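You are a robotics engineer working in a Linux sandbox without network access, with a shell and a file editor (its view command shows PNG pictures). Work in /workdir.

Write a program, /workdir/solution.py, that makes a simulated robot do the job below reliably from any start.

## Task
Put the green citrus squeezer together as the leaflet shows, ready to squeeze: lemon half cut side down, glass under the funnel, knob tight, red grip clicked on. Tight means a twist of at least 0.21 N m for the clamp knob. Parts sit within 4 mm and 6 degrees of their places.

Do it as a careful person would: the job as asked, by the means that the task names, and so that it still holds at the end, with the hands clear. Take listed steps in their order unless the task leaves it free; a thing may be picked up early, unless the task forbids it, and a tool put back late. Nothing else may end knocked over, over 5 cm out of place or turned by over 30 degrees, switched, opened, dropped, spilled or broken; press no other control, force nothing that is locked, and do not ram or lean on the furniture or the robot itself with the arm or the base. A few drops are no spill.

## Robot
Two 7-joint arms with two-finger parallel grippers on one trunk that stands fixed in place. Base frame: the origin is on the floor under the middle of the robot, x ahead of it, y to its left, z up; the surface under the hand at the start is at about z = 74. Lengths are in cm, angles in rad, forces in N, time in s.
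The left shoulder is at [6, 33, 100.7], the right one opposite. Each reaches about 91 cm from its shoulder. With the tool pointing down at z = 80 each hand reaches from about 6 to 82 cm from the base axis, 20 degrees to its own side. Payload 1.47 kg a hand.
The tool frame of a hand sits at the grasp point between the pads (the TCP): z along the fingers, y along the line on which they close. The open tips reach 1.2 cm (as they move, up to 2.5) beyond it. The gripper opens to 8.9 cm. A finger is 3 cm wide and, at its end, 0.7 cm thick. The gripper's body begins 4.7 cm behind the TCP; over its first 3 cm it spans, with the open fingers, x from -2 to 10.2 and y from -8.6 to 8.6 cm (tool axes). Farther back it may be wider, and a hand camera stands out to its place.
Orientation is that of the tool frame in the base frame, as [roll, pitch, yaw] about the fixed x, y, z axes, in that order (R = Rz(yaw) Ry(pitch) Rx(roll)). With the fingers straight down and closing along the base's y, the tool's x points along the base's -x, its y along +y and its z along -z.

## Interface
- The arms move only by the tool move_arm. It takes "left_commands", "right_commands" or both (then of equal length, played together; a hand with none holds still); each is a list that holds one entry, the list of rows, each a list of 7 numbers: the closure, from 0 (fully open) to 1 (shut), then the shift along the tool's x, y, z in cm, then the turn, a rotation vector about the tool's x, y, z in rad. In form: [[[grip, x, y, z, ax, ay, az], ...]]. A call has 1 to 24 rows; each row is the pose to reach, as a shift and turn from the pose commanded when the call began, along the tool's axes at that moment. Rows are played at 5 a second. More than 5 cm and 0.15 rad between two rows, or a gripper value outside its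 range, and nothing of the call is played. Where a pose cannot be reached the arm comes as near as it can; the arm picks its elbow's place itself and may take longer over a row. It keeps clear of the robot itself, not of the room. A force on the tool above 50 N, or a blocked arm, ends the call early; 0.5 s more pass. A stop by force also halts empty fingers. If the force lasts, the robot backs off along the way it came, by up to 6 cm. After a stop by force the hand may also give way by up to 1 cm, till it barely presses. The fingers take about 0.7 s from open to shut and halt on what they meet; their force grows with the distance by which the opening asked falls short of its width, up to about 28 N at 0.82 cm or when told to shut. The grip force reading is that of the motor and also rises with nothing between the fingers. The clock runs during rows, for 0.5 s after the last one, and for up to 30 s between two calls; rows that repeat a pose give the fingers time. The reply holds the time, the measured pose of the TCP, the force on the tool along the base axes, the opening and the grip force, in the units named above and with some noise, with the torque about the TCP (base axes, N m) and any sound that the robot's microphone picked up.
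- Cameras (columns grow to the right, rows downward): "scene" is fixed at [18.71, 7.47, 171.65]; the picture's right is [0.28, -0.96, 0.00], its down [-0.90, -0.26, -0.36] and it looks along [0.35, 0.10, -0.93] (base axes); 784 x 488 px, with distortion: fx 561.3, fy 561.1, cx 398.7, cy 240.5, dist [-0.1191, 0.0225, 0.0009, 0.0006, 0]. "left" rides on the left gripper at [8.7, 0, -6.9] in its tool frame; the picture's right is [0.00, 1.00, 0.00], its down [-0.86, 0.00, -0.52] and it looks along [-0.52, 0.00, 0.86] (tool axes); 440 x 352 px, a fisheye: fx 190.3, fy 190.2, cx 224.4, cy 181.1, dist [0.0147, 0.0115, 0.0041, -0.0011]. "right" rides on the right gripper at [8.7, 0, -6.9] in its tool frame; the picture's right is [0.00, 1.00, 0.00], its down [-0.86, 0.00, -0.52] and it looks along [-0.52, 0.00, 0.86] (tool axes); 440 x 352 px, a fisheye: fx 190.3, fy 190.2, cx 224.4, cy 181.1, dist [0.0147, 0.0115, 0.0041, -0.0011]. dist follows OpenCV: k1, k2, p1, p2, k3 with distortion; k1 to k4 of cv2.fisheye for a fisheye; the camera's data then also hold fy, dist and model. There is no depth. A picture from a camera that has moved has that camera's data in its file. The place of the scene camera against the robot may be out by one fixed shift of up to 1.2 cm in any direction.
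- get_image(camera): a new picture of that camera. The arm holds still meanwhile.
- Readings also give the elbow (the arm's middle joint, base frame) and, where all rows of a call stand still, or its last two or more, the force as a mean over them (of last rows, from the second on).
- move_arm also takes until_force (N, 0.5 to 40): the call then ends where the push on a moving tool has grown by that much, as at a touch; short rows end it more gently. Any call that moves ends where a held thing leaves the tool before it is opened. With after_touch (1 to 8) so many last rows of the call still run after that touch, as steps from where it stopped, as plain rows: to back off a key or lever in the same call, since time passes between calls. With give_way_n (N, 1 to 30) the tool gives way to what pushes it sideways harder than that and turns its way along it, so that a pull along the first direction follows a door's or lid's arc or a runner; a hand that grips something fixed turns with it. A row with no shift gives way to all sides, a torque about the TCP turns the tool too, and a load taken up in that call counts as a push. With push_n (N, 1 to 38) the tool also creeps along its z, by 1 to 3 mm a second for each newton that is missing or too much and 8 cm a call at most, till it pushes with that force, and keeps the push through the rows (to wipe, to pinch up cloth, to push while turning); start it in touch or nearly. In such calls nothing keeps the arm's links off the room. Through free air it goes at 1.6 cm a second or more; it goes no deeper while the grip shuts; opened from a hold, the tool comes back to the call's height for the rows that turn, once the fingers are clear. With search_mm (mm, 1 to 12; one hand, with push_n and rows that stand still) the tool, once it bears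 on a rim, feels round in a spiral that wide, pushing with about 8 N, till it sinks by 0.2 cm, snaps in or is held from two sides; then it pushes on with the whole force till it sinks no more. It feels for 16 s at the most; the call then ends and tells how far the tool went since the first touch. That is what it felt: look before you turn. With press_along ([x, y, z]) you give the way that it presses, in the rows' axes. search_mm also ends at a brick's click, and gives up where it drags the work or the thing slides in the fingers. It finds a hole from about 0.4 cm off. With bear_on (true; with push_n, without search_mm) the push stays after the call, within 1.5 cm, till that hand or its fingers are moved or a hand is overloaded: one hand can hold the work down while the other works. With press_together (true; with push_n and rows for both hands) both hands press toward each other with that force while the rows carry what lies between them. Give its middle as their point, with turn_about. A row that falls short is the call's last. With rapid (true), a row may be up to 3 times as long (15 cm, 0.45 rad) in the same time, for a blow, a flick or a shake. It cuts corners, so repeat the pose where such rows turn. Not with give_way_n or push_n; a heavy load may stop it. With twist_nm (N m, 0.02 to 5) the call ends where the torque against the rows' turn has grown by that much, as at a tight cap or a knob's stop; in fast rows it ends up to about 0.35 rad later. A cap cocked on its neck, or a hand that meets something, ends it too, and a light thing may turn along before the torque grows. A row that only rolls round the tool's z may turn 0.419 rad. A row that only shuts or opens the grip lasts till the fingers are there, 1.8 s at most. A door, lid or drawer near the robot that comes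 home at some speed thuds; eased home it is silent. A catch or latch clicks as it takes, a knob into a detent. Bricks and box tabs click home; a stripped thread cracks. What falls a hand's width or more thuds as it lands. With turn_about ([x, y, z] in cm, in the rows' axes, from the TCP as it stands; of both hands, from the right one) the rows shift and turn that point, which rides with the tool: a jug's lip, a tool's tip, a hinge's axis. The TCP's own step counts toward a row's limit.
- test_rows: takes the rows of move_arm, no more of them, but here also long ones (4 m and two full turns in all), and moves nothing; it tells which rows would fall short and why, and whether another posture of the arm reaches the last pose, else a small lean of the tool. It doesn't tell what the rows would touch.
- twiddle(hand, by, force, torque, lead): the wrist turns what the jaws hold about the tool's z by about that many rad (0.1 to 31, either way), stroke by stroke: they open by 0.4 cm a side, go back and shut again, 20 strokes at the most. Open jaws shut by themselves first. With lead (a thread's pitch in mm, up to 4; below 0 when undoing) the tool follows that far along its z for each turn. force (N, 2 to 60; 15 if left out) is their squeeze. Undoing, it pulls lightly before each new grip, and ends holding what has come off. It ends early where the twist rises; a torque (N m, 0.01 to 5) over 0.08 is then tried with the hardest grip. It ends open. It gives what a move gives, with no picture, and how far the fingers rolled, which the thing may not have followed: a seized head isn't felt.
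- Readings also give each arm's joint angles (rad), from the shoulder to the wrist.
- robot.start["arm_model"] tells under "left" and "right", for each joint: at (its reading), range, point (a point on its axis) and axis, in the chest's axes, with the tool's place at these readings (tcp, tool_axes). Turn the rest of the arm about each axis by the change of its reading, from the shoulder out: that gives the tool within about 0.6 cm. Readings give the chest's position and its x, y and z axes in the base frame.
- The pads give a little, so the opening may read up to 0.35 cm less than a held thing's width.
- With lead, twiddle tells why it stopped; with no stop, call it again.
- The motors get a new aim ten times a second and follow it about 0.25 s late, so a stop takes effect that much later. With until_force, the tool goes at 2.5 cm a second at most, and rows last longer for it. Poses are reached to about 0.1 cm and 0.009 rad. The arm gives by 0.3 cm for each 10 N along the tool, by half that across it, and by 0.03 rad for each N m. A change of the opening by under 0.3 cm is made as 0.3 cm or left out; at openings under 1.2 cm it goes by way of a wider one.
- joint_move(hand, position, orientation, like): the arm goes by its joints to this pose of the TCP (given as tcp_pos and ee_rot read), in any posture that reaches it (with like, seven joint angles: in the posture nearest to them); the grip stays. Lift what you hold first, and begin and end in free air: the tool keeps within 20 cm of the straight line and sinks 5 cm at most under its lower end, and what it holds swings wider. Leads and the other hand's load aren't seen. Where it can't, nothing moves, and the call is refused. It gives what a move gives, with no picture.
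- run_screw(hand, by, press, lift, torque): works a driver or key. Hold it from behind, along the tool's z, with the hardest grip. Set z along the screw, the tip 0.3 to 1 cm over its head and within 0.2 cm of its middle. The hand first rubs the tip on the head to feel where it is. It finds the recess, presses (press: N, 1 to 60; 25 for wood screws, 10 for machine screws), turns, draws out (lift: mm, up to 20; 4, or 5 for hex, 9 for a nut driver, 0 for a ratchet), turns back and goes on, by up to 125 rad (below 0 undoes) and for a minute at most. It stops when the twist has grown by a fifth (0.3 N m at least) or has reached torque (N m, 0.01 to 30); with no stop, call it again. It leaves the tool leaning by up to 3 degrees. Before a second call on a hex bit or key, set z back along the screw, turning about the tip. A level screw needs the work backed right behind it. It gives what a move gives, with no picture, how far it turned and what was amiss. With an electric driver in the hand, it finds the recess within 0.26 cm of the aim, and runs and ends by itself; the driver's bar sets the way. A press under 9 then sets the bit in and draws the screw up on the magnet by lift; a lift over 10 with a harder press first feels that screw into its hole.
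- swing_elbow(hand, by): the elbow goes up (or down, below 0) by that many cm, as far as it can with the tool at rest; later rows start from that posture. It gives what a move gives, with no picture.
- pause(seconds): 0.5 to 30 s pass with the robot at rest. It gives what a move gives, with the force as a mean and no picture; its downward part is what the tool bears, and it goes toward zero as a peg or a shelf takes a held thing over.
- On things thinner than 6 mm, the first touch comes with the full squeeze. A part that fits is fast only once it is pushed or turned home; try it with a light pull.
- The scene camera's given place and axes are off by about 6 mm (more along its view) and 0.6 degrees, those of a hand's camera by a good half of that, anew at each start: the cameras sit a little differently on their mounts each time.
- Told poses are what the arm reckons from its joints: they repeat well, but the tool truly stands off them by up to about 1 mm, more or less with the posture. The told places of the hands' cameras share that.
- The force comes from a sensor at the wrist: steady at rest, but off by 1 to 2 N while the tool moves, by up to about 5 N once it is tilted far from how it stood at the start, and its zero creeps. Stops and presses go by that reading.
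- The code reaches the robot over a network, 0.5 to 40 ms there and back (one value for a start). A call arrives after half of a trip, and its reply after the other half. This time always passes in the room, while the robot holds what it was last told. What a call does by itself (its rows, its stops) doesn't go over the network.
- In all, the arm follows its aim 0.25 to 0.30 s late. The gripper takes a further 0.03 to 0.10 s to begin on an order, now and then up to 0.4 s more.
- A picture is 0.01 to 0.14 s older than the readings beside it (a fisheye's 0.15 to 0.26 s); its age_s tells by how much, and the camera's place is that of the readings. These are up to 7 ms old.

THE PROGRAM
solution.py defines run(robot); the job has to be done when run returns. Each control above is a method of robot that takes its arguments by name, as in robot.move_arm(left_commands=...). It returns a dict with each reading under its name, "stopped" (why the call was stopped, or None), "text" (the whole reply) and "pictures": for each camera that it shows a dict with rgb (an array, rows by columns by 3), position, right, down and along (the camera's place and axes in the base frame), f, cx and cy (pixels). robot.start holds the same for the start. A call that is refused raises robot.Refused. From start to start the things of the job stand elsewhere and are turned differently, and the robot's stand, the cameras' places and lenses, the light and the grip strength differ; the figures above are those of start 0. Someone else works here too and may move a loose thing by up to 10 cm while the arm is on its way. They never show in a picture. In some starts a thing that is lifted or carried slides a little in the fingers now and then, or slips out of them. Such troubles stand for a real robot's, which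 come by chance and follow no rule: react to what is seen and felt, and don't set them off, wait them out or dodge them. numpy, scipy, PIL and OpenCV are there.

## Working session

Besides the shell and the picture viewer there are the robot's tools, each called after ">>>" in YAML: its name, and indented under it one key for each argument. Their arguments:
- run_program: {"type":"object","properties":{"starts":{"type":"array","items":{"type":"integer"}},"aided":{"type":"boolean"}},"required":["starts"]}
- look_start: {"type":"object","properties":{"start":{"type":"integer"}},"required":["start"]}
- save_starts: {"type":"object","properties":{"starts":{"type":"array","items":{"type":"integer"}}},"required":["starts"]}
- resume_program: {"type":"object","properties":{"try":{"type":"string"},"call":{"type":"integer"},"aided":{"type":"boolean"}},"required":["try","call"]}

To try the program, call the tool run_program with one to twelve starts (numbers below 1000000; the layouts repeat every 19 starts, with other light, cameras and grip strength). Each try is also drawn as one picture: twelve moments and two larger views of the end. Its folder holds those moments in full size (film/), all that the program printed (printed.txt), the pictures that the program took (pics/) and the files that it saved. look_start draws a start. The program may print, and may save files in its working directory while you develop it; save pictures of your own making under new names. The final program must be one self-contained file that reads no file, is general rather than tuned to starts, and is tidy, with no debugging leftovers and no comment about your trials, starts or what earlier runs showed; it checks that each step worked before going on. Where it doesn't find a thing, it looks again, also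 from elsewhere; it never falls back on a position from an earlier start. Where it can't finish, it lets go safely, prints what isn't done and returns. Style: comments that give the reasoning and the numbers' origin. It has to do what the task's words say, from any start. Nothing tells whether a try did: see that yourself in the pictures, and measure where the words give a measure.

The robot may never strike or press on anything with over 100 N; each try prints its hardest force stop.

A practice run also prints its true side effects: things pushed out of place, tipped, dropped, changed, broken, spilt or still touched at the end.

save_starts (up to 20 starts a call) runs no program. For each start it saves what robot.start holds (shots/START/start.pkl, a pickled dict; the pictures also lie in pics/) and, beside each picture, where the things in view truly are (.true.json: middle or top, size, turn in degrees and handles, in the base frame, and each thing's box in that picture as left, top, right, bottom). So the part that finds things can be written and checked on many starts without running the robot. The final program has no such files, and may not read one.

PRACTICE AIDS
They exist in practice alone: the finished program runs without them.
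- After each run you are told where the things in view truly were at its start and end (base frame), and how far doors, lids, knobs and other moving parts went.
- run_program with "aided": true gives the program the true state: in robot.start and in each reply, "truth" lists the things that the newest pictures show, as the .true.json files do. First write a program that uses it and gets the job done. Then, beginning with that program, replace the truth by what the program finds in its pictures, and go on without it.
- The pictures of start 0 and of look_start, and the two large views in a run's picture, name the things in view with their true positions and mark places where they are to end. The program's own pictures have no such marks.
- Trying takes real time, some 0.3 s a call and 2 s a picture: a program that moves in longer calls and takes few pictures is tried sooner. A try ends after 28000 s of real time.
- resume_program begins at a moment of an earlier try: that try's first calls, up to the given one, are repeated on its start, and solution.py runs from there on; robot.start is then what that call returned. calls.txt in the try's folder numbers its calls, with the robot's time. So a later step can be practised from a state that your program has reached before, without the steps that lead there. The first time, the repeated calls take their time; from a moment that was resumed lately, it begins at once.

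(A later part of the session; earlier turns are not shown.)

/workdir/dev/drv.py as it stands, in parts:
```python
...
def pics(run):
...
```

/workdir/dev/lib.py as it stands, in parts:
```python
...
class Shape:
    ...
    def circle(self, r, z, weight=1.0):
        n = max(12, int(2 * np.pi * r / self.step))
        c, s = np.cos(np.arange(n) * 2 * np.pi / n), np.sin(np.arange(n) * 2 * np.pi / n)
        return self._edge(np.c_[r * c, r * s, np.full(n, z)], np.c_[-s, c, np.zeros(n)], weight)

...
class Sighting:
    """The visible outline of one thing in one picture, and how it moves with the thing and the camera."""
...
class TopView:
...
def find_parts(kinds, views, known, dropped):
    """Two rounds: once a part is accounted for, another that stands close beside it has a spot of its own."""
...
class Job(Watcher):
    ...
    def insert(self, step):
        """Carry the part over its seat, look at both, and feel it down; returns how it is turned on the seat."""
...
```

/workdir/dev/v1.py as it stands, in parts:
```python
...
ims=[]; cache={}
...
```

```bash
cd /workdir && grep -n '' runs/033_start58/notes.txt | sed -n '/== state 9/,$p' | grep -v near | cut -d: -f2- | cut -c1-160 | tail -42
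```

```text
 536 p129   1112    opened 17.19 -0.02
 539 p131   1115 knob 0.79 0.56 [0.05 -0.03 -0.03 0.04] 0.47 [-0.20 0.30 -0.40] true-mine [-0.07 0.02 -0.05] yaw -164.0 tilt 0
 543 p131   1121    twist 0.81 0.06 3.17 0 [1.60 3.90 3.30]
 545 p131   1124    opened 17.99 0.03
 548 p133   1126 knob 0.79 0.56 [-0.05 0.00 0.01 -0.02] 0.46 [-0.30 0.20 -0.10] true-mine [-0.02 0.02 -0.04] yaw 150.0 tilt 0
 552 p133   1132    twist 0.82 -0.01 3.17 0 [4.30 4.30 1.60]
 554 p133   1135    opened 18.81 -0.03
 557 p135   1137 knob 0.79 0.56 [0.02 0.01 0.01 -0.01] 0.45 [-0.10 0.20 -0.40] true-mine [-0.04 0.00 -0.03] yaw 103.0 tilt 0
 561 p135   1144    twist 0.68 0.02 3.17 0 [0.50 0.10 2.40]
 563 p135   1146    opened 19.48 0.01
 566 p137   1149 knob 0.79 0.54 [-0.01 -0.01 -0.01 -0.01] 0.43 [-0.20 0.60 -0.20] true-mine [-0.03 0.01 -0.01] yaw 64.0 tilt 0
 570 p137   1155    twist 0.81 0.05 3.17 0 [0.50 3.80 1.80]
 572 p137   1158    opened 20.29 0.03
 575 p139   1161 knob 0.79 0.55 [0.07 -0.06 -0.02 -0.02] 0.39 [-0.30 -0.30 -0.10] true-mine [-0.10 0.07 -0.07] yaw 18.0 tilt 0
 579 p139   1167    twist 0.82 0.02 3.17 0 [-0.50 2.90 1.90]
 581 p139   1169    opened 21.11 0.03
 584 p141   1172 knob 0.79 0.54 [-0.08 0.05 0.03 -0.01] 0.41 [-0.20 0.40 0.10] true-mine [-0.02 0.02 -0.09] yaw -29.0 tilt 0
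 588 p141   1178    twist 0.81 0.05 3.17 0 [-1.80 3.20 -0.10]
 590 p141   1180    opened 21.92 0.02
 593 p143   1184 knob 0.79 0.57 [0.02 -0.01 -0.00 -0.02] 0.39 [-0.30 0.30 0.10] true-mine [-0.04 0.03 -0.07] yaw -75.0 tilt 0
 597 p143   1190    twist 0.68 0.01 3.17 0 [0.80 3.40 1.70]
 599 p143   1192    opened 22.60 0.00
 602 p145   1194 knob 0.79 0.55 [-0.04 0.01 0.00 0.00] 0.37 [-0.40 0.20 -0.10] true-mine [-0.00 0.02 -0.05] yaw -114.0 tilt 0
 606 p145   1200    twist 0.82 -0.01 3.17 0 [2.80 2.40 1.70]
 608 p145   1204    opened 23.42 -0.03
 611 p147   1206 knob 0.79 0.55 [-0.01 0.01 0.01 0.01] 0.37 [-0.30 0.30 -0.10] true-mine [0.01 0.01 -0.05] yaw -161.0 tilt 0
 615 p147   1212    twist 0.81 0.05 3.17 0 [5.30 3.60 1.80]
 617 p147   1215    opened 24.23 0.03
 620 p149   1218 knob 0.79 0.56 [0.03 -0.01 -0.01 0.02] 0.34 [0.00 0.20 -0.10] true-mine [-0.02 0.02 -0.02] yaw 152.0 tilt 0
 624 p149   1224    twist 0.68 0.03 3.17 0 [0.80 1.00 2.60]
 626 p149   1226    opened 24.91 0.00
 629 p151   1229 knob 0.79 0.60 [0.04 -0.02 -0.01 -0.02] 0.32 [-0.20 0.10 -0.30] true-mine [-0.06 0.04 -0.10] yaw 114.0 tilt 0
 633 p151   1234    twist 0.27 0.03 3.17 0 [-1.30 2.40 1.60]
 635 p151   1237    opened 25.41 0.03
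 636 p152   1237 knob 0.00 0.62 [0.00 -0.01 -0.01 -0.01] 0.31 [-0.10 0.00 0.00] true-mine [-0.07 0.05 -0.09] yaw 98.0 tilt 0
 640 p152   1242    opened 25.91 0.00
 641 p153   1242 knob 0.00 0.00 [0.00 0.00 0.00 0.00] 0.31 [-0.10 0.30 0.00] true-mine [-0.07 0.05 -0.09] yaw 98.0 tilt 0
 643 p153   1245 TROUBLE the stand not where expected None []
 657 p158   1284 restand 3 0.09 [-0.11 -0.88 -0.12]
 669 p163   1322 TROUBLE the stand is nowhere to be seen None []
 679 p166   1356 restand 3 0.12 [-0.14 -1.01 -0.04]
 691 p171   1395 TROUBLE the stand is nowhere to be seen None []
```

```bash
cd /workdir && for s in 60 61 62 63 65 66 75; do echo "== $s $(wc -l < runs/033_start$s/notes.txt) $(ls -l --time-style=full-iso runs/033_start$s/notes.txt | cut -d' ' -f7 | cut -c1-8) start $(ls -l --time-style=full-iso runs/033_start$s/start.pkl | cut -d' ' -f7| cut -c1-8) pics $(ls runs/033_start$s/pics | wc -l)"; tail -2 runs/033_start$s/notes.txt | cut -c1-140; tail -3 runs/033_start$s/printed.txt | cut -c1-200; done; for s in 58 59 64; do ls -l --time-style=full-iso runs/033_start$s/{start.pkl,notes.txt} | cut -d' ' -f7,9; done; dmesg 2>/dev/null | tail -5
```

```text
== 60 1 22:29:23 start 22:28:23 pics 46
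  38 p12      92 calibrated [0.60 0.68 0.72 0.67 0.72 0.67 0.75 0.73]
== 61 1 22:29:37 start 22:28:35 pics 42
  38 p12      92 calibrated [0.63 0.71 0.63 0.70 0.73 0.72 0.66 0.74]
== 62 1 22:29:26 start 22:28:24 pics 38
  38 p12      97 calibrated [0.66 0.64 0.66 0.64 0.66 0.62 0.56 0.67]
== 63 1 22:29:23 start 22:28:24 pics 38
  38 p12      92 calibrated [0.70 0.72 0.73 0.67 0.64 0.71 0.76 0.69]
== 65 1 22:29:24 start 22:28:23 pics 46
  37 p12      96 calibrated [0.64 0.66 0.67 0.66 0.63 0.66 0.73 0.73]
== 66 1 22:29:37 start 22:28:35 pics 42
  37 p12      90 calibrated [0.65 0.69 0.68 0.72 0.68 0.62 0.68 0.63]
== 75 1 22:29:34 start 22:28:32 pics 42
  38 p12      94 calibrated [0.57 0.63 0.67 0.67 0.61 0.73 0.75 0.74]
23:05:22.663486335 runs/033_start58/notes.txt
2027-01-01 +0000
23:11:36.867793818 runs/033_start59/notes.txt
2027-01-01 +0000
23:29:26.319555351 runs/033_start64/notes.txt
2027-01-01 +0000
```

```bash
cd /workdir && grep -n '' runs/033_start58/notes.txt | sed -n '/== state 9/,$p' | grep -v near | cut -d: -f2- | grep -v 'opened' | cut -c1-130 | head -36
```

```text
 326 p83     828 == state 9 call 326 cpu 154
 330 p83     843 reach knob right 1 28 [44.70 -28.97 83.58] tilt 11.69
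 331 p84     843 hover knob 0.65 [-0.12 -0.06 -0.01 | 0.0 -0.0 -0.6]
 331 p84     843        true-mine [0.04 0.03 0.00] yaw -56.0 tilt 0
 335 p84     852 closed knob 3.17 27.00
 339 p86     855 hold 33.08 36.07 [0.08 -0.00 0.05 | 0.0 -2.7 -0.0] [-0.02 -0.00 0.05]
 339 p86     855        true-mine [0.05 -0.05 0.01] yaw -56.0 tilt 0
 342 p87     864 hold 34.57 41.29 [0.04 -0.00 0.07 | 0.0 -1.4 -0.0] [-0.01 -0.00 0.07]
 342 p87     864        true-mine [-0.06 -0.06 -0.08] yaw 102.0 tilt 0
 342 p87     864 stand 0.66 0.75 136.65 [0.02 0.11 0.01]
 345 p87     869      >> move_arm {'stopped': "stopped in row 8 (right hand): the force on the tool changed by as much as was aske
 345 p87     869 lowered 0.72 [0.00 0.00 0.40]
 350 p89     874 knob 0.79 0.56 [-0.03 -0.01 0.02 -0.07] 0.81 [-0.50 0.30 0.00] true-mine [-0.07 -0.03 -0.09] yaw 101.0 tilt 0
 354 p89     882    twist 1.49 0.07 3.17 0 [-4.20 2.00 2.20]
 359 p91     887 knob 0.79 0.57 [-0.03 -0.03 0.01 -0.03] 0.80 [0.00 0.40 -0.10] true-mine [-0.04 -0.00 -0.08] yaw 15.0 tilt 0
 363 p91     894    twist 0.68 -0.01 3.17 0 [1.40 1.60 2.70]
 368 p93     898 knob 0.79 0.58 [0.00 0.01 -0.00 0.02] 0.78 [-0.40 0.10 0.20] true-mine [-0.05 -0.02 -0.06] yaw -24.0 tilt 0
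 372 p93     904    twist 0.81 -0.01 3.17 0 [1.70 1.50 2.40]
 377 p95     909 knob 0.79 0.59 [-0.01 -0.01 -0.02 -0.02] 0.75 [-0.10 0.10 -0.10] true-mine [-0.04 -0.00 -0.03] yaw -70.0 tilt 0
 381 p95     915    twist 0.81 0.05 3.17 0 [1.90 4.50 2.60]
 386 p97     920 knob 0.79 0.55 [-0.04 0.03 0.02 -0.01] 0.76 [-0.30 0.20 0.10] true-mine [-0.01 -0.03 -0.04] yaw -117.0 tilt 0
 390 p97     927    twist 0.81 -0.00 3.17 0 [6.40 4.10 1.70]
 395 p99     932 knob 0.79 0.58 [-0.00 0.01 0.02 0.02] 0.76 [-0.30 0.10 0.10] true-mine [-0.00 -0.04 -0.04] yaw -163.0 tilt 0
 399 p99     939    twist 0.67 0.05 3.17 0 [1.10 0.70 2.80]
 404 p101    944 knob 0.79 0.55 [0.03 -0.03 -0.01 0.02] 0.74 [0.00 0.20 0.30] true-mine [-0.03 -0.00 -0.12] yaw 159.0 tilt 0
 408 p101    950    twist 0.95 -0.02 3.17 0 [2.70 5.30 1.70]
 413 p103    955 knob 0.79 0.57 [-0.01 0.01 0.00 -0.01] 0.72 [-0.20 0.50 0.40] true-mine [-0.02 -0.01 -0.10] yaw 104.0 tilt 0
 417 p103    962    twist 0.68 0.03 3.17 0 [1.90 1.60 3.10]
 422 p105    967 knob 0.79 0.54 [0.01 -0.01 -0.01 0.01] 0.70 [-0.20 0.30 -0.10] true-mine [-0.03 0.00 -0.08] yaw 66.0 tilt 0
 426 p105    973    twist 0.81 -0.01 3.17 0 [3.00 3.70 2.20]
 431 p107    978 knob 0.79 0.54 [0.01 -0.01 -0.00 -0.00] 0.68 [-0.30 0.40 0.30] true-mine [-0.05 0.01 -0.06] yaw 19.0 tilt 0
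 435 p107    985    twist 0.81 0.03 3.17 0 [-2.60 0.20 2.40]
 440 p109    990 knob 0.79 0.55 [0.00 0.02 0.01 -0.00] 0.67 [-0.20 0.20 0.30] true-mine [-0.05 -0.01 -0.05] yaw -27.0 tilt 0
 444 p109    998    twist 0.81 0.01 3.17 0 [0.50 0.50 0.20]
 449 p111   1003 knob 0.79 0.57 [-0.01 -0.01 -0.01 -0.02] 0.65 [-0.40 0.20 0.20] true-mine [-0.04 0.00 -0.03] yaw -74.0 tilt 0
 453 p111   1009    twist 0.68 0.01 3.17 0 [0.90 1.50 2.60]
```

```bash
cd /workdir && cat src/45_top.py
```

```text
# ---------------------------------------------------------------- finding
# A picture is laid out on the table's plane. The table is plain, so whatever
# differs from it there is a thing, and a shape's silhouette tells which.

CELL = 0.25
GRID = np.stack(np.meshgrid(np.arange(24, 100, CELL), np.arange(-56, 76, CELL), TABLE, indexing="ij"), -1)[:, :, 0]


def cell_of(point):
    return np.rint((np.asarray(point)[..., :2] - GRID[0, 0, :2]) / CELL).astype(int)


def grown(mask, cm):
    """The mask made wider by so many cm, or narrower below 0."""
    n = 2 * int(round(abs(cm) / CELL)) + 1
    change = cv2.dilate if cm > 0 else cv2.erode
    return change(mask.astype(np.uint8), cv2.getStructuringElement(cv2.MORPH_ELLIPSE, (n, n))) > 0


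def largest(mask):
    labels = ndimage.label(mask)[0]
    return labels == 1 + np.bincount(labels.ravel(), minlength=2)[1:].argmax()


def cut(image, corner, size):
    """A window of a map, with zeros beyond the map's border."""
    move = np.float32([[1, 0, -corner[1]], [0, 1, -corner[0]]])
    return cv2.warpAffine(image, move, (int(size[1]), int(size[0])), flags=cv2.INTER_NEAREST)


def ramp(values, none, full):
    return np.clip((values - none) / (full - none), 0, 1).astype(np.float32)


def surface(colour, plain, sample):
    """Follow the light and shade of the surface that the sample cells show: its colour, and where it lies bare."""
    usual = np.median(colour[sample], 0)
    likely = bare = plain & (np.abs(colour - usual) < (0.6, 0.035, 0.05)).all(2)
    for _ in range(3):
        weight = bare.astype(np.float32)[..., None]
        ground = cv2.GaussianBlur(colour * weight, (0, 0), 8) + 0.002 * usual
        ground /= cv2.GaussianBlur(weight, (0, 0), 8)[..., None] + 0.002
        bare = likely & (np.abs(colour - ground) < (0.08, 0.02, 0.03)).all(2)
    return ground, bare


def paints(contrast, rough):
    """How well each cell fits each colour. The contrasts are logarithms; shadows darken the table by up to 0.3."""
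    light, red, yellow = contrast.transpose(2, 0, 1)
    maps = dict(green=ramp(red, -0.09, -0.16), red=ramp(red, 0.2, 0.36), yellow=ramp(yellow, 0.2, 0.45))
    grey = 1 - np.max(list(maps.values()), 0)
    maps["odd"] = np.max([ramp(light, -0.28, -0.45), ramp(light, 0.08, 0.16), ramp(red, -0.007, -0.016),
                          ramp(yellow, -0.014, -0.03), ramp(rough, 10, 18), 1 - grey], 0)
    maps["black"] = grey * ramp(light, -0.5, -0.78)
    maps["steel"] = grey * maps["odd"] * (1 - 0.4 * ramp(light, -0.8, -1.1))
    maps["clear"] = grey * ramp(red, -0.005, -0.013) * ramp(light, -0.45, -0.25) * ramp(yellow, -0.07, -0.04)
    return maps


class TopView:
    def __init__(self, picture):
        self.picture, self.eye = picture, picture.frame[:3, 3]
        uv, coarse = picture.project(GRID), GRID[::4, ::4]
        covered = picture.hidden(coarse.reshape(-1, 3), picture.loads).reshape(coarse.shape[:2])
        # Pixels per cm along the line of sight, where they are fewest.
        self.sharpness = picture.data["f"] * (self.eye[2] - TABLE) / ((GRID - self.eye) ** 2).sum(2)
        self.seen = picture.inside(uv, 6) & (self.sharpness > 2.2) & ~grown(covered.repeat(4, 0).repeat(4, 1), 1)
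        self.open = self.seen
        smooth, dx, dy = picture.slopes
        rgb = picture.sample(smooth, uv) + 10
        r, g, b = np.log(rgb).transpose(2, 0, 1)
        colour = cv2.GaussianBlur(np.dstack([(r + g + b) / 3, r - g, g - b]), (0, 0), 0.8)
        rough = cv2.blur(picture.sample(np.sqrt((dx * dx + dy * dy).mean(2)), uv) / rgb.mean(2), (3, 3))
        # The work table is what most of the ground ahead of the robot shows.
        ahead = self.seen & (np.abs(GRID[..., :2] - (60, 20)) < (18, 42)).all(2)
        ahead = ahead if ahead.any() else ~ahead
        rough /= np.percentile(rough[ahead], 35) + 1e-6
        plain = self.seen & (rough < 2.2)
        ground, bare = surface(colour, plain, ahead & (rough < 2.2))
        # Its edge is a line that parts it from a floor of much the same colour.
        self.tables = [largest(grown(bare, -0.25))]
        # A part may also stand on the paler table that joins it on the right.
        beside = largest(plain & (colour[..., 0] > ground[..., 0] - 0.1) & (colour[..., 2] < ground[..., 2] - 0.06))
        if beside.sum() * CELL ** 2 > 100 and GRID[beside][:, 1].mean() < 0:
            pale = surface(colour, plain & ~bare, beside)[0]
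            nearer = ndimage.distance_transform_edt(~beside) < ndimage.distance_transform_edt(~self.tables[0])
            ground = np.where(nearer[..., None], pale, ground)
            self.tables.append(beside)
        self.paints = paints(colour - ground, rough)

    def silhouette(self, shape, at):
        """The corner cell of a window round the shape, and the cells in it that the shape covers."""
        points = apply(at, shape.beads)
        reach = (self.eye[2] - TABLE) / np.maximum(self.eye[2] - points[:, 2:], 0.2 * (self.eye[2] - TABLE))
        cells = cell_of(self.eye + (points - self.eye) * reach)
        corner = np.clip(cells.min(0) - 9, 0, np.array(GRID.shape[:2]) - 1)
        end = np.maximum(cells.max(0) + 9, corner + 1)
        window, back = GRID[corner[0]:end[0], corner[1]:end[1]], inv(at)
        mask = shape.hides(apply(back, window.reshape(-1, 3)), apply(back, self.eye), 0)
        return corner, mask.reshape(window.shape[:2])

    def explain(self, things, top):
        """Leave open only that part of the table's top which these things don't account for."""
        covered = np.zeros(self.seen.shape, bool)
        for thing in things:
            if thing.carrier is None and thing.kind != "other":
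                (i, j), mask = self.silhouette(thing.shape if thing.kind != "glass" else SILHOUETTES["glass"], thing.pose)
                covered[i:i + mask.shape[0], j:j + mask.shape[1]] |= mask
        self.open = self.seen & top & ~grown(covered, 0.75)
        return self

    def worth(self, point, cells):
        """How good a view of this place these cells give, in pixels per cm."""
        return cut(np.float32(np.minimum(self.sharpness, 9) * cells), cell_of(point) - 12, (25, 25)).mean()

    def overlap(self, kind, at, reach):
        """For each shift within reach (cells): the right colour inside the silhouette, its area, that colour round it."""
        corner, mask = self.silhouette(SILHOUETTES[kind], at)
        size = np.array(mask.shape) + 2 * reach
        seen = cut(self.open.view(np.uint8), corner - reach, size).astype(np.float32)
        paint = cut(self.paints[PAINT.get(kind, "steel")], corner - reach, size) * seen
        rim = 0.3 * (grown(mask, 0.5) & ~mask) + (grown(mask, 1.75) & ~grown(mask, 0.5))
        # What can't be seen counts a little against the shape, so that it isn't found behind things.
        return [cv2.matchTemplate(image, np.float32(cells), cv2.TM_CCORR)
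                for image, cells in ((paint, mask), (0.1 + 0.9 * seen, mask), (paint, rim))]


def table_top(views):
    """The cells within the outlines of the tables that these views show."""
    top = np.zeros(GRID.shape[:2], np.uint8)
    for k in (0, 1):
        cells = np.vstack([np.argwhere(table) for v in views for table in v.tables[k:k + 1]] + [np.zeros((0, 2))])
        if len(cells):
            cv2.fillConvexPoly(top, cv2.convexHull(cells[:, ::-1].astype(np.int32)), 1)
    return grown(top, -0.5)


class Spot:
    """A patch of the table where something unexplained stands."""

    def __init__(self, cells, colours):
        self.points, self.colours = GRID[cells], colours
        self.middle = (self.points.min(0) + self.points.max(0)) / 2
        self.radius = np.linalg.norm(self.points - self.middle, axis=1).max()
        self.depths = CELL * ndimage.distance_transform_edt(cells)[cells]
        self.solid = self.depths.max() > 1.15  # thinner spots are shadows and the table's edge


def spots(views, known):
    """Patches that most views see covered: seen from elsewhere, a thing covers other table, but the same foot."""
    top = table_top(views)
    weights = [np.minimum(v.sharpness, 9) ** 2 * v.explain(known, top).open for v in views]
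    total = np.sum(weights, 0) + 1e-3
    mean = {name: sum(w * v.paints[name] for w, v in zip(weights, views)) / total for name in views[0].paints}
    labels, count = ndimage.label(grown(grown(grown(mean["odd"] > 0.55, -0.25), 0.75), -0.5))
    patches = (labels == k for k in range(1, count + 1))
    return [Spot(cells, {name: m[cells].sum() * CELL ** 2 for name, m in mean.items()})
            for cells in patches if cells.sum() * CELL ** 2 > 2]


def placings(kind, spot, rest):
    """The ways in which a part may rest like that with its middle on a spot, and the step in yaw between them."""
    period = dict(grip=np.pi, rod=np.pi, sleeve=np.pi, knob=np.pi / 4).get(kind, 2 * np.pi)
    count = 1 if spins(kind, rest) else int(np.ceil(period / dict(rod=0.21, knob=1).get(kind, 0.4)))
    poses = [yawed(k * period / count, TABLE * EZ) @ rest for k in range(count)]
    return [shifted(at, (spot.middle - apply(at, SILHOUETTES[kind].ball[0])) * (1, 1, 0)) for at in poses], period / count


def likeness(kind, at, views, reach):
    """The best overlap (0 to 1) of silhouette and colour within reach cm of the pose, and the pose that has it."""
    cells = int(reach / CELL)
    inside, area, round_it = np.sum([v.overlap(kind, at, cells) for v in views], 0)
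    score = inside / (area + 1) * inside / (inside + round_it + 1)
    best = np.unravel_index(score.argmax(), score.shape)
    return float(score[best]), shifted(at, np.r_[(np.array(best) - cells) * CELL, 0])


def spun(kind, at, angle):
    """A resting part turned about the upright through its middle."""
    return turned_about(at, apply(at, SILHOUETTES[kind].ball[0]), EZ * angle)


def fit(kind, rest, spot, views, known):
    """The part that would explain a spot best, and how well: the overlap of its silhouette times its edges' support."""
    size = SILHOUETTES[kind].ball[1]
    if spot.colours[PAINT.get(kind, "steel")] < 0.15 * size ** 2 or spot.radius < (0.8 if kind == "rod" else 0.35) * size:
        return 0.0, None
    worths = np.array([v.worth(spot.middle, v.open) for v in views])
    views = [views[i] for i in np.argsort(-worths)[:4] if worths[i] >= 0.5 * worths.max()]
    pictures = [v.picture for v in views]
    reach = np.clip(abs(spot.radius - size) + 1.5, 1.5, 8)
    poses, step = placings(kind, spot, rest)
    rough = sorted((likeness(kind, at, views[:2], reach) for at in poses), key=lambda r: -r[0])
    found = [(0.0, None)]
    for at in [at for score, at in rough[:3] if score > max(0.3, 0.85 * rough[0][0])]:
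        turns = (0,) if spins(kind, rest) else np.arange(-2, 3) * step / 5
        thing = Thing(kind, max((likeness(kind, spun(kind, at, a), views, 1) for a in turns), key=lambda r: r[0])[1])
        if kind == "rod":
            edges = rod_ends(thing, pictures)
        else:
            edges = measure(on_table(thing, 0.3, step / 4), pictures, known)
        found.append((edges * likeness(kind, thing.pose, views, 0.25)[0], thing))
    return max(found, key=lambda f: f[0])


def rod_ends(rod, pictures):
    """Slide the rod, and turn it end for end, to where its middle line changes at its ends and at the collar's.

    Its long edges are of no use: the polished steel mirrors the table. Returns how clear the changes are (0 to 1).
    """
    along = np.arange(-25, 10 * ROD_LENGTH + 26) / 10
    strip = np.stack(np.meshgrid((0.0,), (-0.25, 0, 0.25), along, indexing="ij"), -1)[0]
    strip[..., 0] -= 0.35  # the top of the rod
    change = np.zeros(len(along))
    for picture in pictures:
        colour = np.log(picture.sample(picture.slopes[0], picture.project(apply(rod.pose, strip))) + 10)
        step = np.linalg.norm(ndimage.gaussian_filter1d(colour, 2, axis=1, order=1), axis=2).mean(0)
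        change += step / (step + 3 * np.median(step) + 1e-6) / len(pictures)
    marks = np.array([0, ROD_STUB, ROD_COLLAR, ROD_LENGTH])
    clear, slide, turned = max((np.interp(slide + (ROD_LENGTH - marks if turned else marks), along, change).mean(), slide, turned)
                               for slide in np.arange(-10, 11) / 10 for turned in (False, True))
    rod.pose = shifted(rod.pose, slide * rod.pose[:3, 2] * (1, 1, 0))
    rod.pose = spun("rod", rod.pose, np.pi * turned)
    return clear


def identify(kinds, patches, views, known, dropped):
    """Share the spots out among the wanted kinds so that the fits are best in sum; returns (score, thing) pairs."""
    fits = {}
    for kind in set(kinds):
        rests = [LYING.get(kind, np.eye(4))] + FALLEN.get(kind, []) * dropped
        fits[kind] = [max((fit(kind, rest, spot, views, known) for rest in rests), key=lambda f: f[0]) for spot in patches]
    table = np.array([[score for score, _ in fits[kind]] for kind in kinds]).reshape(len(kinds), len(patches))
    shared = [fits[kinds[i]][j] for i, j in zip(*linear_sum_assignment(-table ** 2)) if table[i, j] > 0]
    found = []
    for score, thing in sorted(shared, key=lambda f: -f[0]):
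        if all(np.linalg.norm((thing.middle - t.middle)[:2]) > 2.5 for _, t in found):  # two spots, one thing
            found.append((score, thing))
    return found


def hole_vote(grip, pictures, others):
    """Above 0 where the pictures show the grip's hole at the end where the pose has it, below 0 where at the other."""
    ring, vote = np.array([heading(a) for a in np.arange(8) * np.pi / 4]), 0.0
    for picture, (z, outward) in product(pictures, ((0, -1), (GRIP_LENGTH, 1))):
        at = picture.placed(grip)
        points = apply(at, np.stack([0.25 * ring, 0.88 * ring]) + z * EZ)
        ray, uv = picture.frame[:3, 3] - points.mean((0, 1)), picture.project(points)
        sharpness = picture.data["f"] * outward * (at[:3, 2] @ ray) / (ray @ ray)
        hidden = picture.hidden(points.reshape(-1, 3), [t for t in others if t is not grip]).any()
        if sharpness > 1.5 and picture.inside(uv).all() and not hidden:
            middle, wall = np.median(picture.sample(picture.slopes[0], uv)[..., 0], 1)
            vote += outward * sharpness ** 2 * (middle / (wall + 1) - 0.77)  # a hole has 0.3 to 0.7 of the wall's light
    return vote


def face_grip(grip, pictures, others):
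    """Turn the pose of a lying grip end for end if need be; tells whether it did."""
    wrong = hole_vote(grip, pictures, others) < 0
    if wrong:
        grip.pose = spun("grip", grip.pose, np.pi)
    return wrong


def find_parts(kinds, views, known, dropped):
    """Two rounds: once a part is accounted for, another that stands close beside it has a spot of its own."""
    found, left = [], list(kinds)
    for _ in range(2):
        for score, part in identify(left, spots(views, known + found), views, known + found, dropped) if left else ():
            if score > 0.25:
                found.append(part)
                left.remove(part.kind)
    return found


def clutter(views, known):
    """Whatever else stands about, as heaps that are the higher the wider they are."""
    heaps, skins = Shape(), cKDTree(np.vstack([apply(t.pose, t.shape.skin)[:, :2] for t in known]))
    for spot in spots(views, known):
        if spot.solid and np.median(skins.query(spot.points[:, :2])[0]) > 2:  # nearer than that it is a thing's shadow
            heaps.skin = np.vstack([heaps.skin, spot.points + np.minimum(1 + 3.4 * spot.depths, 11)[:, None] * EZ])
    heaps.points = np.zeros((1, 3))
    return Thing("other", np.eye(4), shape=heaps)


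def find_stand(views, shape=SHAPES["stand"]):
    """The stand as the newest view that shows it well has it. One view alone needs no calibration.

    Parts on the stand cover half its green foot, so the colour only proposes places and the edges decide.
    """
    for view in views[::-1]:
        found = [(0.0, None)]
        for spot in (s for s in spots([view], []) if s.colours["green"] > 25):
            poses, step = placings("stand", spot, np.eye(4))
            rough = sorted((likeness("stand", at, [view], 8) for at in poses), key=lambda r: -r[0])
            for _, at in rough[:8]:
                stand = Thing("stand", at, shape=shape)
                for shift, turn in ((0.8, step / 3), (0.3, step / 8)):
                    edges = measure(on_table(stand, shift, turn), [view.picture], [])
                if likeness("stand", stand.pose, [view], 0.25)[0] > 0.7 * rough[0][0] > 0.15:
                    found.append((edges, stand))
        score, stand = max(found, key=lambda f: f[0])
        if score > 0.48:
            return Thing("stand", stand.pose)
    return None


def find_leaflet(views):
    """The leaflet's foot is a straight line of 42 cm, with table before it and at its ends, and none behind it."""
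    table = grown(np.any([t for v in views for t in v.tables], 0), 0.75)
    covered = np.float32(np.any([v.seen for v in views], 0) * np.where(table, -1, 1))
    x, y = np.meshgrid(np.arange(-56, 57) * CELL, np.arange(-112, 113) * CELL, indexing="ij")
    found = []
    for yaw in np.radians(np.arange(-20, 21, 2)):
        deep, wide = x * np.cos(yaw) + y * np.sin(yaw), np.abs(y * np.cos(yaw) - x * np.sin(yaw))
        zones = ((deep > 0) & (deep < 7) & (wide < 21), (deep < 0) & (deep > -3) & (wide < 21),
                 (deep > 0) & (deep < 4) & (wide > 21) & (wide < 26))
        pattern = sum(share * zone / zone.sum() for share, zone in zip((0.5, -0.3, -0.2), zones))
        score = cv2.filter2D(covered, -1, np.float32(pattern), borderType=cv2.BORDER_CONSTANT)
        best = np.unravel_index(score.argmax(), score.shape)
        found.append((score[best], yaw, *GRID[best][:2]))
    score, yaw, x, y = max(found)
    if score < 0.55:
        return None
    leaflet = Thing("leaflet", resting("leaflet", x, y, yaw))
    measure(on_table(leaflet, 0.5, 0.015), [v.picture for v in views], [])
    return leaflet
```

```bash
cd /workdir && grep -h '== state 0' runs/033_start{58,59,64}/notes.txt runs/028_*/notes.txt | cut -c1-60; export OMP_NUM_THREADS=1 OPENBLAS_NUM_THREADS=1; cat > dev/p1.py <<'EOF'
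import sys; sys.path.insert(0,'/workdir/dev')
from drv import *
import cProfile,pstats,resource
run=sys.argv[1]
b,P=pics(run)
ps=[p for p in P.values() if p.tag=='survey']
print(len(ps),'rss',resource.getrusage(0).ru_maxrss//1024)
last=ps[-1]; known=[t for t in last.things if t.kind in('stand','leaflet')]
for p in ps: p.camera.fix=[q for q in ps if q.camera.name==p.camera.name][-1].camera.fix
t=time.process_time()
views=[TopView(p) for p in ps]
print('views',time.process_time()-t,'rss',resource.getrusage(0).ru_maxrss//1024)
pr=cProfile.Profile(); pr.enable()
f=find_parts([k for k,_,_ in STEPS],views,known,False)
pr.disable()
print(len(f),time.process_time()-t,'rss',resource.getrusage(0).ru_maxrss//1024)
pstats.Stats(pr).sort_stats('cumtime').print_stats(22)
EOF
python3 dev/p1.py 033_start60 | cut -c1-140 | grep -v '^$'
```

```text
  78 p26     226 == state 0 call 78 cpu 136
  67 p22     196 == state 0 call 67 cpu 100
  90 p30     258 == state 0 call 90 cpu 168
  50 p16     156 == state 0 call 50 cpu 64
  58 p18     186 == state 0 call 58 cpu 67
  71 p22     217 == state 0 call 71 cpu 72
  58 p18     176 == state 0 call 58 cpu 84
  51 p16     160 == state 0 call 51 cpu 66
  46 p14     141 == state 0 call 46 cpu 54
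  50 p16     153 == state 0 call 50 cpu 61
  49 p16     153 == state 0 call 49 cpu 68
  56 p18     176 == state 0 call 56 cpu 89
20 rss 108
views 2.408700065 rss 370
12 29.086917715 rss 419
         4604305 function calls (4601711 primitive calls) in 26.149 seconds
   Ordered by: cumulative time
   List reduced from 298 to 22 due to restriction <22>
   ncalls  tottime  percall  cumtime  percall filename:lineno(function)
        1    0.000    0.000   26.745   26.745 /workdir/dev/lib.py:1008(find_parts)
        1    0.001    0.001   25.450   25.450 /workdir/dev/lib.py:970(identify)
 2826/264    0.004    0.000   25.448    0.096 {built-in method builtins.max}
      528    0.001    0.000   25.448    0.048 /workdir/dev/lib.py:975(<genexpr>)
      264    0.012    0.000   25.446    0.096 /workdir/dev/lib.py:926(fit)
     1191    0.054    0.000   13.661    0.011 /workdir/dev/lib.py:912(likeness)
     2926    0.126    0.000   13.501    0.005 /workdir/dev/lib.py:859(overlap)
    11616    1.861    0.000   12.794    0.001 /workdir/dev/lib.py:234(hides)
      112    0.003    0.000   11.076    0.099 /workdir/dev/lib.py:725(measure)
     2966    0.099    0.000   10.767    0.004 /workdir/dev/lib.py:834(silhouette)
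    40931    4.595    0.000   10.084    0.000 /workdir/dev/lib.py:126(ray_span)
   289371    7.329    0.000    7.329    0.000 {method 'reduce' of 'numpy.ufunc' objects}
26903/26881    0.015    0.000    6.541    0.000 {built-in method builtins.sorted}
      797    0.002    0.000    6.526    0.008 /workdir/dev/lib.py:936(<genexpr>)
      534    0.002    0.000    5.742    0.011 /workdir/dev/lib.py:940(<genexpr>)
      560    0.007    0.000    5.520    0.010 /workdir/dev/lib.py:622(sightings)
     1730    0.088    0.000    5.513    0.003 /workdir/dev/lib.py:579(__init__)
      112    0.004    0.000    4.817    0.043 /workdir/dev/lib.py:703(polish)
      224    0.822    0.004    4.743    0.021 /workdir/dev/lib.py:638(hunt)
     1730    0.683    0.000    3.251    0.002 /workdir/dev/lib.py:535(hidden)
     2422    0.553    0.000    3.159    0.001 /workdir/dev/lib.py:555(edges_across)
     8778    3.152    0.000    3.152    0.000 {matchTemplate}
```

```bash
cd /workdir && cat src/40_vision.py
```

```text
# ---------------------------------------------------------------- seeing
# A thing is measured by laying its outline over pictures and moving it until
# the outline sits on the pictures' edges.

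class Camera:
    def __init__(self, name):
        self.name = name
        self.fix = np.eye(4)  # where the camera truly sits, seen from its told pose


class Picture:
    def __init__(self, data, camera, tools, gaps, arms):
        self.camera, self.data, self.gaps, self.arms = camera, data, dict(gaps), arms
        axes = np.array([data["right"], data["down"], data["along"]]).T
        self.told = pose(data["position"], Rotation.from_matrix(axes).as_matrix())
        self.tools = {**tools, camera.name: self.told @ inv(CAMERA_MOUNT)}
        self.rgb, self.loads = np.asarray(data["rgb"]), []

    @property
    def frame(self):
        return self.told @ self.camera.fix

    @cached_property
    def slopes(self):
        """The smoothed picture and its change per pixel along the columns and the rows."""
        smooth = cv2.GaussianBlur(self.rgb.astype(np.float32), (0, 0), 0.6)
        return smooth, cv2.Scharr(smooth, -1, 1, 0) / 32, cv2.Scharr(smooth, -1, 0, 1) / 32

    def pixels(self, c):
        """Pixels of points given in the camera's own axes, by OpenCV's fisheye model."""
        d, r = self.data, np.hypot(c[..., 0], c[..., 1]) + 1e-9
        t = np.arctan2(r, c[..., 2])
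        scale = t * np.polyval([*d["dist"][3::-1], 1], np.minimum(t * t, 2)) / r
        return np.stack([d["f"] * c[..., 0] * scale + d["cx"], d["fy"] * c[..., 1] * scale + d["cy"]], -1)

    def project(self, points):
        return self.pixels(apply(inv(self.frame), points))

    def inside(self, uv, border=3):
        rows, columns = self.rgb.shape[:2]
        framed = (np.abs(uv - (columns / 2, rows / 2)) < (columns / 2 - border, rows / 2 - border)).all(-1)
        radius = np.linalg.norm(uv - (self.data["cx"], self.data["cy"]), axis=-1)
        return framed & (radius < 1.12 * self.data["f"] - border)  # the lens lights a circle only

    def placed(self, thing):
        return thing.pose if thing.carrier is None else self.tools[thing.carrier] @ thing.pose

    def hidden(self, points, things=(), fingers=True):
        """Which points (base frame) lie behind other things or behind the robot."""
        eye = self.frame[:3, 3]
        covers = [(t.shape, self.placed(t)) for t in things]
        if fingers:
            covers += [(hand_shape(round(self.gaps[h], 1)), self.tools[h]) for h in HANDS]
        out = np.zeros(len(points), bool)
        for shape, at in covers:
            back = inv(at)
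            out |= shape.hides(apply(back, points), apply(back, eye), -0.06)
        for middle, radius in ((b[:3], b[3]) for b in self.arms[other(self.camera.name)] if b[3] > 2):
            rays = eye - points
            t = np.clip(((middle - points) * rays).sum(1) / (rays * rays).sum(1), 0, 1)
            out |= np.linalg.norm(points + t[:, None] * rays - middle, axis=1) < radius
        return out

    def sample(self, image, uv):
        uv = uv.astype(np.float32)
        return cv2.remap(image, uv[..., 0], uv[..., 1], cv2.INTER_LINEAR, borderMode=cv2.BORDER_REPLICATE)

    def edges_across(self, uv, normals, reach):
        """Edges met along each normal: offsets in half pixels, their quality (0 to 1) and their exact offsets."""
        steps = np.arange(-np.ceil(reach) - 2, np.ceil(reach) + 2.1, 0.5)
        tangents = np.c_[-normals[:, 1], normals[:, 0]]
        line = uv[:, None] + steps[:, None] * normals[:, None]
        smooth, dx, dy = (sum(self.sample(image, line + k * tangents[:, None]) for k in (-1.3, 0, 1.3)) / 3
                          for image in self.slopes)
        nx, ny = normals.T[:, :, None, None]
        across, along = np.linalg.norm(dx * nx + dy * ny, axis=2), np.linalg.norm(dy * nx - dx * ny, axis=2)
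        before, after = np.roll(across, 1, 1), np.roll(across, -1, 1)
        peak = (across > before) & (across >= after)
        peak[:, [0, -1]] = False
        # An edge counts by its contrast over the grain, by running the right way,
        # and less beside a stronger one, where sharpening draws a false edge.
        quality = across ** 2 / (across ** 2 + (1.5 + 0.015 * smooth.mean(2)) ** 2)
        quality *= (across ** 2 / (across ** 2 + along ** 2 + 1e-6)) ** 2
        quality *= np.sqrt(across / (ndimage.maximum_filter1d(across, 11, axis=1) + 1e-6))
        exact = steps + 0.25 * np.clip((before - after) / (before - 2 * across + after - 1e-6), -2, 2)
        return steps, quality * peak, exact


class Sighting:
    """The visible outline of one thing in one picture, and how it moves with the thing and the camera."""

    def __init__(self, thing, picture, others):
        self.thing, self.picture = thing, picture
        at = picture.placed(thing)
        points, tangents, weights = thing.shape.outline(apply(inv(at), picture.frame[:3, 3]))
        world = apply(at, points)
        uv = picture.project(world)
        run = (picture.project(world + 0.01 * tangents @ at[:3, :3].T) - uv) / 0.01
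        keep = picture.inside(uv) & ~picture.hidden(world, [t for t in others if t is not thing], thing.kind != "hand")
        self.points, self.uv = points[keep], uv[keep]
        self.normals = unit(np.c_[-run[keep, 1], run[keep, 0]])
        # Points that crowd within two pixels of each other share their evidence.
        self.weights = weights[keep] * np.minimum(1, np.linalg.norm(run[keep], axis=1) * thing.shape.step / 2)

    def linearised(self, pivot):
        """Pixels now, and their change along the normals with a small move of the thing (about pivot) and the camera."""
        picture, thing = self.picture, self.thing
        view = inv(picture.frame) @ picture.placed(thing) @ inv(thing.pose) @ pivot
        local = apply(inv(pivot) @ thing.pose, self.points)
        c = apply(view, local)
        uv = picture.pixels(c)
        rate = np.stack([((picture.pixels(c + 1e-3 * e) - uv) * self.normals).sum(1) / 1e-3 for e in np.eye(3)], 1)
        turned = rate @ view[:3, :3]
        return uv, np.c_[turned, np.cross(local, turned)], -np.c_[rate, np.cross(c, rate)]


class Unknown:
    """A thing whose pose is in doubt by sigma (three shifts, three turns) along the axes of pivot."""

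    def __init__(self, thing, sigma, pivot=None):
        self.thing, self.start = thing, thing.pose.copy()
        self.sigma = np.maximum(np.array(sigma, float), 1e-5)
        self.pivot = pose(thing.middle) if pivot is None else pivot
        self.x = np.zeros(6)

    def move(self, by):
        self.x = self.x + by
        self.thing.pose = self.pivot @ pose(self.x[:3], self.x[3:]) @ inv(self.pivot) @ self.start

    @property
    def moved_pivot(self):
        return self.pivot @ pose(self.x[:3])


def sightings(thing, pictures, others):
    found = [Sighting(thing, picture, others) for picture in pictures
             if thing.kind != "hand" or picture.camera.name == thing.carrier]
    return [s for s in found if len(s.points) >= 6]


def support(thing, pictures, others, tolerance=0.8):
    """The share of the visible outline that lies on edges, and how much outline is visible."""
    hit = total = 0.0
    for s in sightings(thing, pictures, others):
        _, quality, exact = s.picture.edges_across(s.uv, s.normals, 2)
        hit += s.weights @ (quality * np.exp(-0.5 * (exact / tolerance) ** 2)).max(1)
        total += s.weights.sum()
    return hit / (total + 1e-6), total


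def hunt(unknown, pictures, others, scale=1.0):
    """Try many poses within the doubt and take the one whose outline meets most edges."""
    sigma, tables = unknown.sigma * scale, []
    for s in sightings(unknown.thing, pictures, others):
        every = slice(None, None, 1 + len(s.points) // 160)
        rate = s.linearised(unknown.moved_pivot)[1][every]
        reach = min(24.0, 2 + 2.2 * np.linalg.norm(rate * sigma, axis=1).max())
        steps, quality, _ = s.picture.edges_across(s.uv[every], s.normals[every], reach)
        tables.append((rate, steps, quality * (s.weights[every] * every.step)[:, None], reach))
    if not tables:
        return
    draws = np.random.default_rng(0).normal(size=(700, 6))
    draws[0] = 0
    seeds = np.zeros((1, 6))
    for spread in (1.1, 0.4, 0.15):
        trials = (seeds[:, None] + draws[:700 // len(seeds)] * sigma * spread).reshape(-1, 6)
        score = np.zeros(len(trials))
        for rate, steps, quality, reach in tables:
            blur = 2 * max(0.7, reach * spread / 12)  # in half pixels
            kernel = np.exp(-0.5 * (np.arange(-int(3 * blur), int(3 * blur) + 1) / blur) ** 2)
            near = ndimage.grey_dilation(np.log(quality + 1e-6), structure=np.log(kernel)[None], mode="nearest")
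            index = np.clip(np.rint((trials @ rate.T - steps[0]) * 2).astype(int), 0, len(steps) - 1)
            score += np.exp(near)[np.arange(len(rate)), index].sum(1)
        score *= 1 - 0.004 * (((trials + unknown.x) / unknown.sigma) ** 2).sum(1)
        seeds = trials[np.argsort(-score)[:7]]
    unknown.move(seeds[0])


def nearest_edges(sighting, uv, width):
    """Offsets to the edges that lie within about width pixels of the outline, and how much each counts."""
    _, quality, exact = sighting.picture.edges_across(uv, sighting.normals, 2 * width)
    liking = quality * np.exp(-0.5 * (exact / width) ** 2)
    return exact[np.arange(len(uv)), liking.argmax(1)], sighting.weights * liking.max(1)


def own_fit(sighting, uv, width):
    """Offsets to where the outline was found in this picture alone; far-off finds count less."""
    offset = ((sighting.uv - uv) * sighting.normals).sum(1)
    return offset, sighting.weights / (1 + np.mean(offset ** 2) / width ** 2) ** 2


def adjust(unknowns, cameras, seen, match, width):
    """One least-squares step for several things at once and for the cameras' mounts; returns their covariance."""
    # The mounts are told to be off by about 3 mm (more along the view) and 0.35 degrees.
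    doubts = [u.sigma for u in unknowns] + [np.array([0.3, 0.3, 0.5, 0.007, 0.007, 0.007])] * len(cameras)
    state = [u.x for u in unknowns] + [np.r_[c.fix[:3, 3], rotvec(c.fix[:3, :3])] for c in cameras]
    normal = np.diag(np.concatenate(doubts) ** -2.0)
    pull = -normal @ np.concatenate(state)
    for i, s in seen:
        uv, rate, by_camera = s.linearised(unknowns[i].moved_pivot)
        offset, weight = match(s, uv, width)
        columns = np.arange(6 * i, 6 * i + 6)
        if s.picture.camera in cameras:
            j = 6 * (len(unknowns) + cameras.index(s.picture.camera))
            columns, rate = np.r_[columns, j:j + 6], np.c_[rate, by_camera]
        normal[np.ix_(columns, columns)] += rate.T @ (rate * weight[:, None])
        pull[columns] += rate.T @ (weight * offset)
    step = np.linalg.solve(normal, pull).reshape(-1, 6)
    for u, by in zip(unknowns, step):
        u.move(by)
    for camera, by in zip(cameras, step[len(unknowns):]):
        camera.fix = camera.fix @ pose(by[:3], by[3:])
    return np.linalg.inv(normal)


def polish(unknowns, pictures, others, cameras=(), widths=(1.6, 1.1, 0.8, 0.7)):
    for k, width in enumerate(widths):
        if k % 2 == 0:
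            seen = [(i, s) for i, u in enumerate(unknowns) for s in sightings(u.thing, pictures, others)]
        covariance = adjust(unknowns, cameras, seen, nearest_edges, width)
    return covariance


def calibrate(unknowns, pictures, others, cameras, doubt):
    """Find each outline in each picture by itself, then move things and mounts until all the finds agree."""
    seen = []
    for (i, u), picture in product(enumerate(unknowns), pictures):
        kept = u.thing.pose
        free = Unknown(u.thing, (doubt, doubt, doubt, 0.015, 0.015, 0.03))
        if sightings(u.thing, [picture], others) and measure(free, [picture], others) > 0.4:
            seen += [(i, s) for s in sightings(u.thing, [picture], others)]
        u.thing.pose = kept
    for width in (12, 6, 3, 2, 1.2, 0.8):
        adjust(unknowns, cameras, seen, own_fit, width)
    polish(unknowns, pictures, others, cameras, (1.3, 1.1, 0.9, 0.8, 0.7, 0.7))


def measure(unknown, pictures, others):
    """Find a thing within its doubt; returns the support for the pose that it then has."""
    hunt(unknown, pictures, others)
    hunt(unknown, pictures, others, 0.3)
    polish([unknown], pictures, others)
    return support(unknown.thing, pictures, others)[0]


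def on_table(thing, shift, turn):
    """The doubt of a thing that rests on the table: the told heights are good to about 1 mm."""
    return Unknown(thing, (shift, shift, 0.04, 0, 0, 0 if spins(thing.kind, thing.pose) else turn))


def open_fingers(hand):
    """The open fingers as a landmark: they tie a camera's mount to its tool."""
    fingers = Thing("hand", np.eye(4), hand, hand_shape(round(FULL_GAP, 1)))
    return Unknown(fingers, (0.04, 0.02, 0.04, 0, 0, 0), np.eye(4))
```

```bash
cd /workdir && export OMP_NUM_THREADS=1 OPENBLAS_NUM_THREADS=1; cat dev/v1.py | head -30; cat > dev/m1.py <<'EOF'
"""montage: m1.py run n n n ..."""
import sys; sys.path.insert(0,'/workdir/dev')
from drv import *
b,P=pics(sys.argv[1]); ims=[]
for n in map(int,sys.argv[2:]):
    p=P[n]; im=p.rgb.copy()
    for t in p.things:
        if t.kind in('stand','head','knob','lemon') and os.environ.get('D'):
            s=Sighting(t,p,p.things)
            for u,v in s.uv: cv2.circle(im,(int(u),int(v)),0,(255,0,255),-1)
    cv2.putText(im,f'{n} {p.tag} {p.camera.name}',(4,14),0,0.5,(255,255,0),1); ims.append(im)
while len(ims)%3: ims.append(0*ims[0])
cv2.imwrite('/workdir/v/m.png',np.vstack([np.hstack(ims[i:i+3]) for i in range(0,len(ims),3)])[...,::-1])
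EOF
D=1 python3 dev/m1.py 033_start58 151 152 153 154 156 158
```

```text
from drv import *
import sys
# v1.py out run:pic:kind ...   close-up of the believed thing
ims=[]; cache={}
for a in sys.argv[1:]:
    run,n,kind,*half=a.split(':')
    if run not in cache: cache={run:pics(run)[1]}
    p=cache[run][int(n)]
    th=[t for t in p.things if t.kind==kind]
    if kind=='raw': ims.append(lab(cv2.resize(p.rgb[...,::-1],(400,320)).copy(),a[-12:])); ims[-1]=np.vstack([ims[-1],np.zeros((80,400,3),np.uint8)]); continue
    tg=None
    if not th:
        u=[u for u in p.truth if NAMES.get(u['name'])==kind]; tg=np.array(u[0]['centre'])
    ims.append(show(p,th,target=tg,half=float(half[0]) if half else 6,others=p.things,text=a[-20:]))
sheet(ims,min(4,len(ims)),'../v/v1.png')
```

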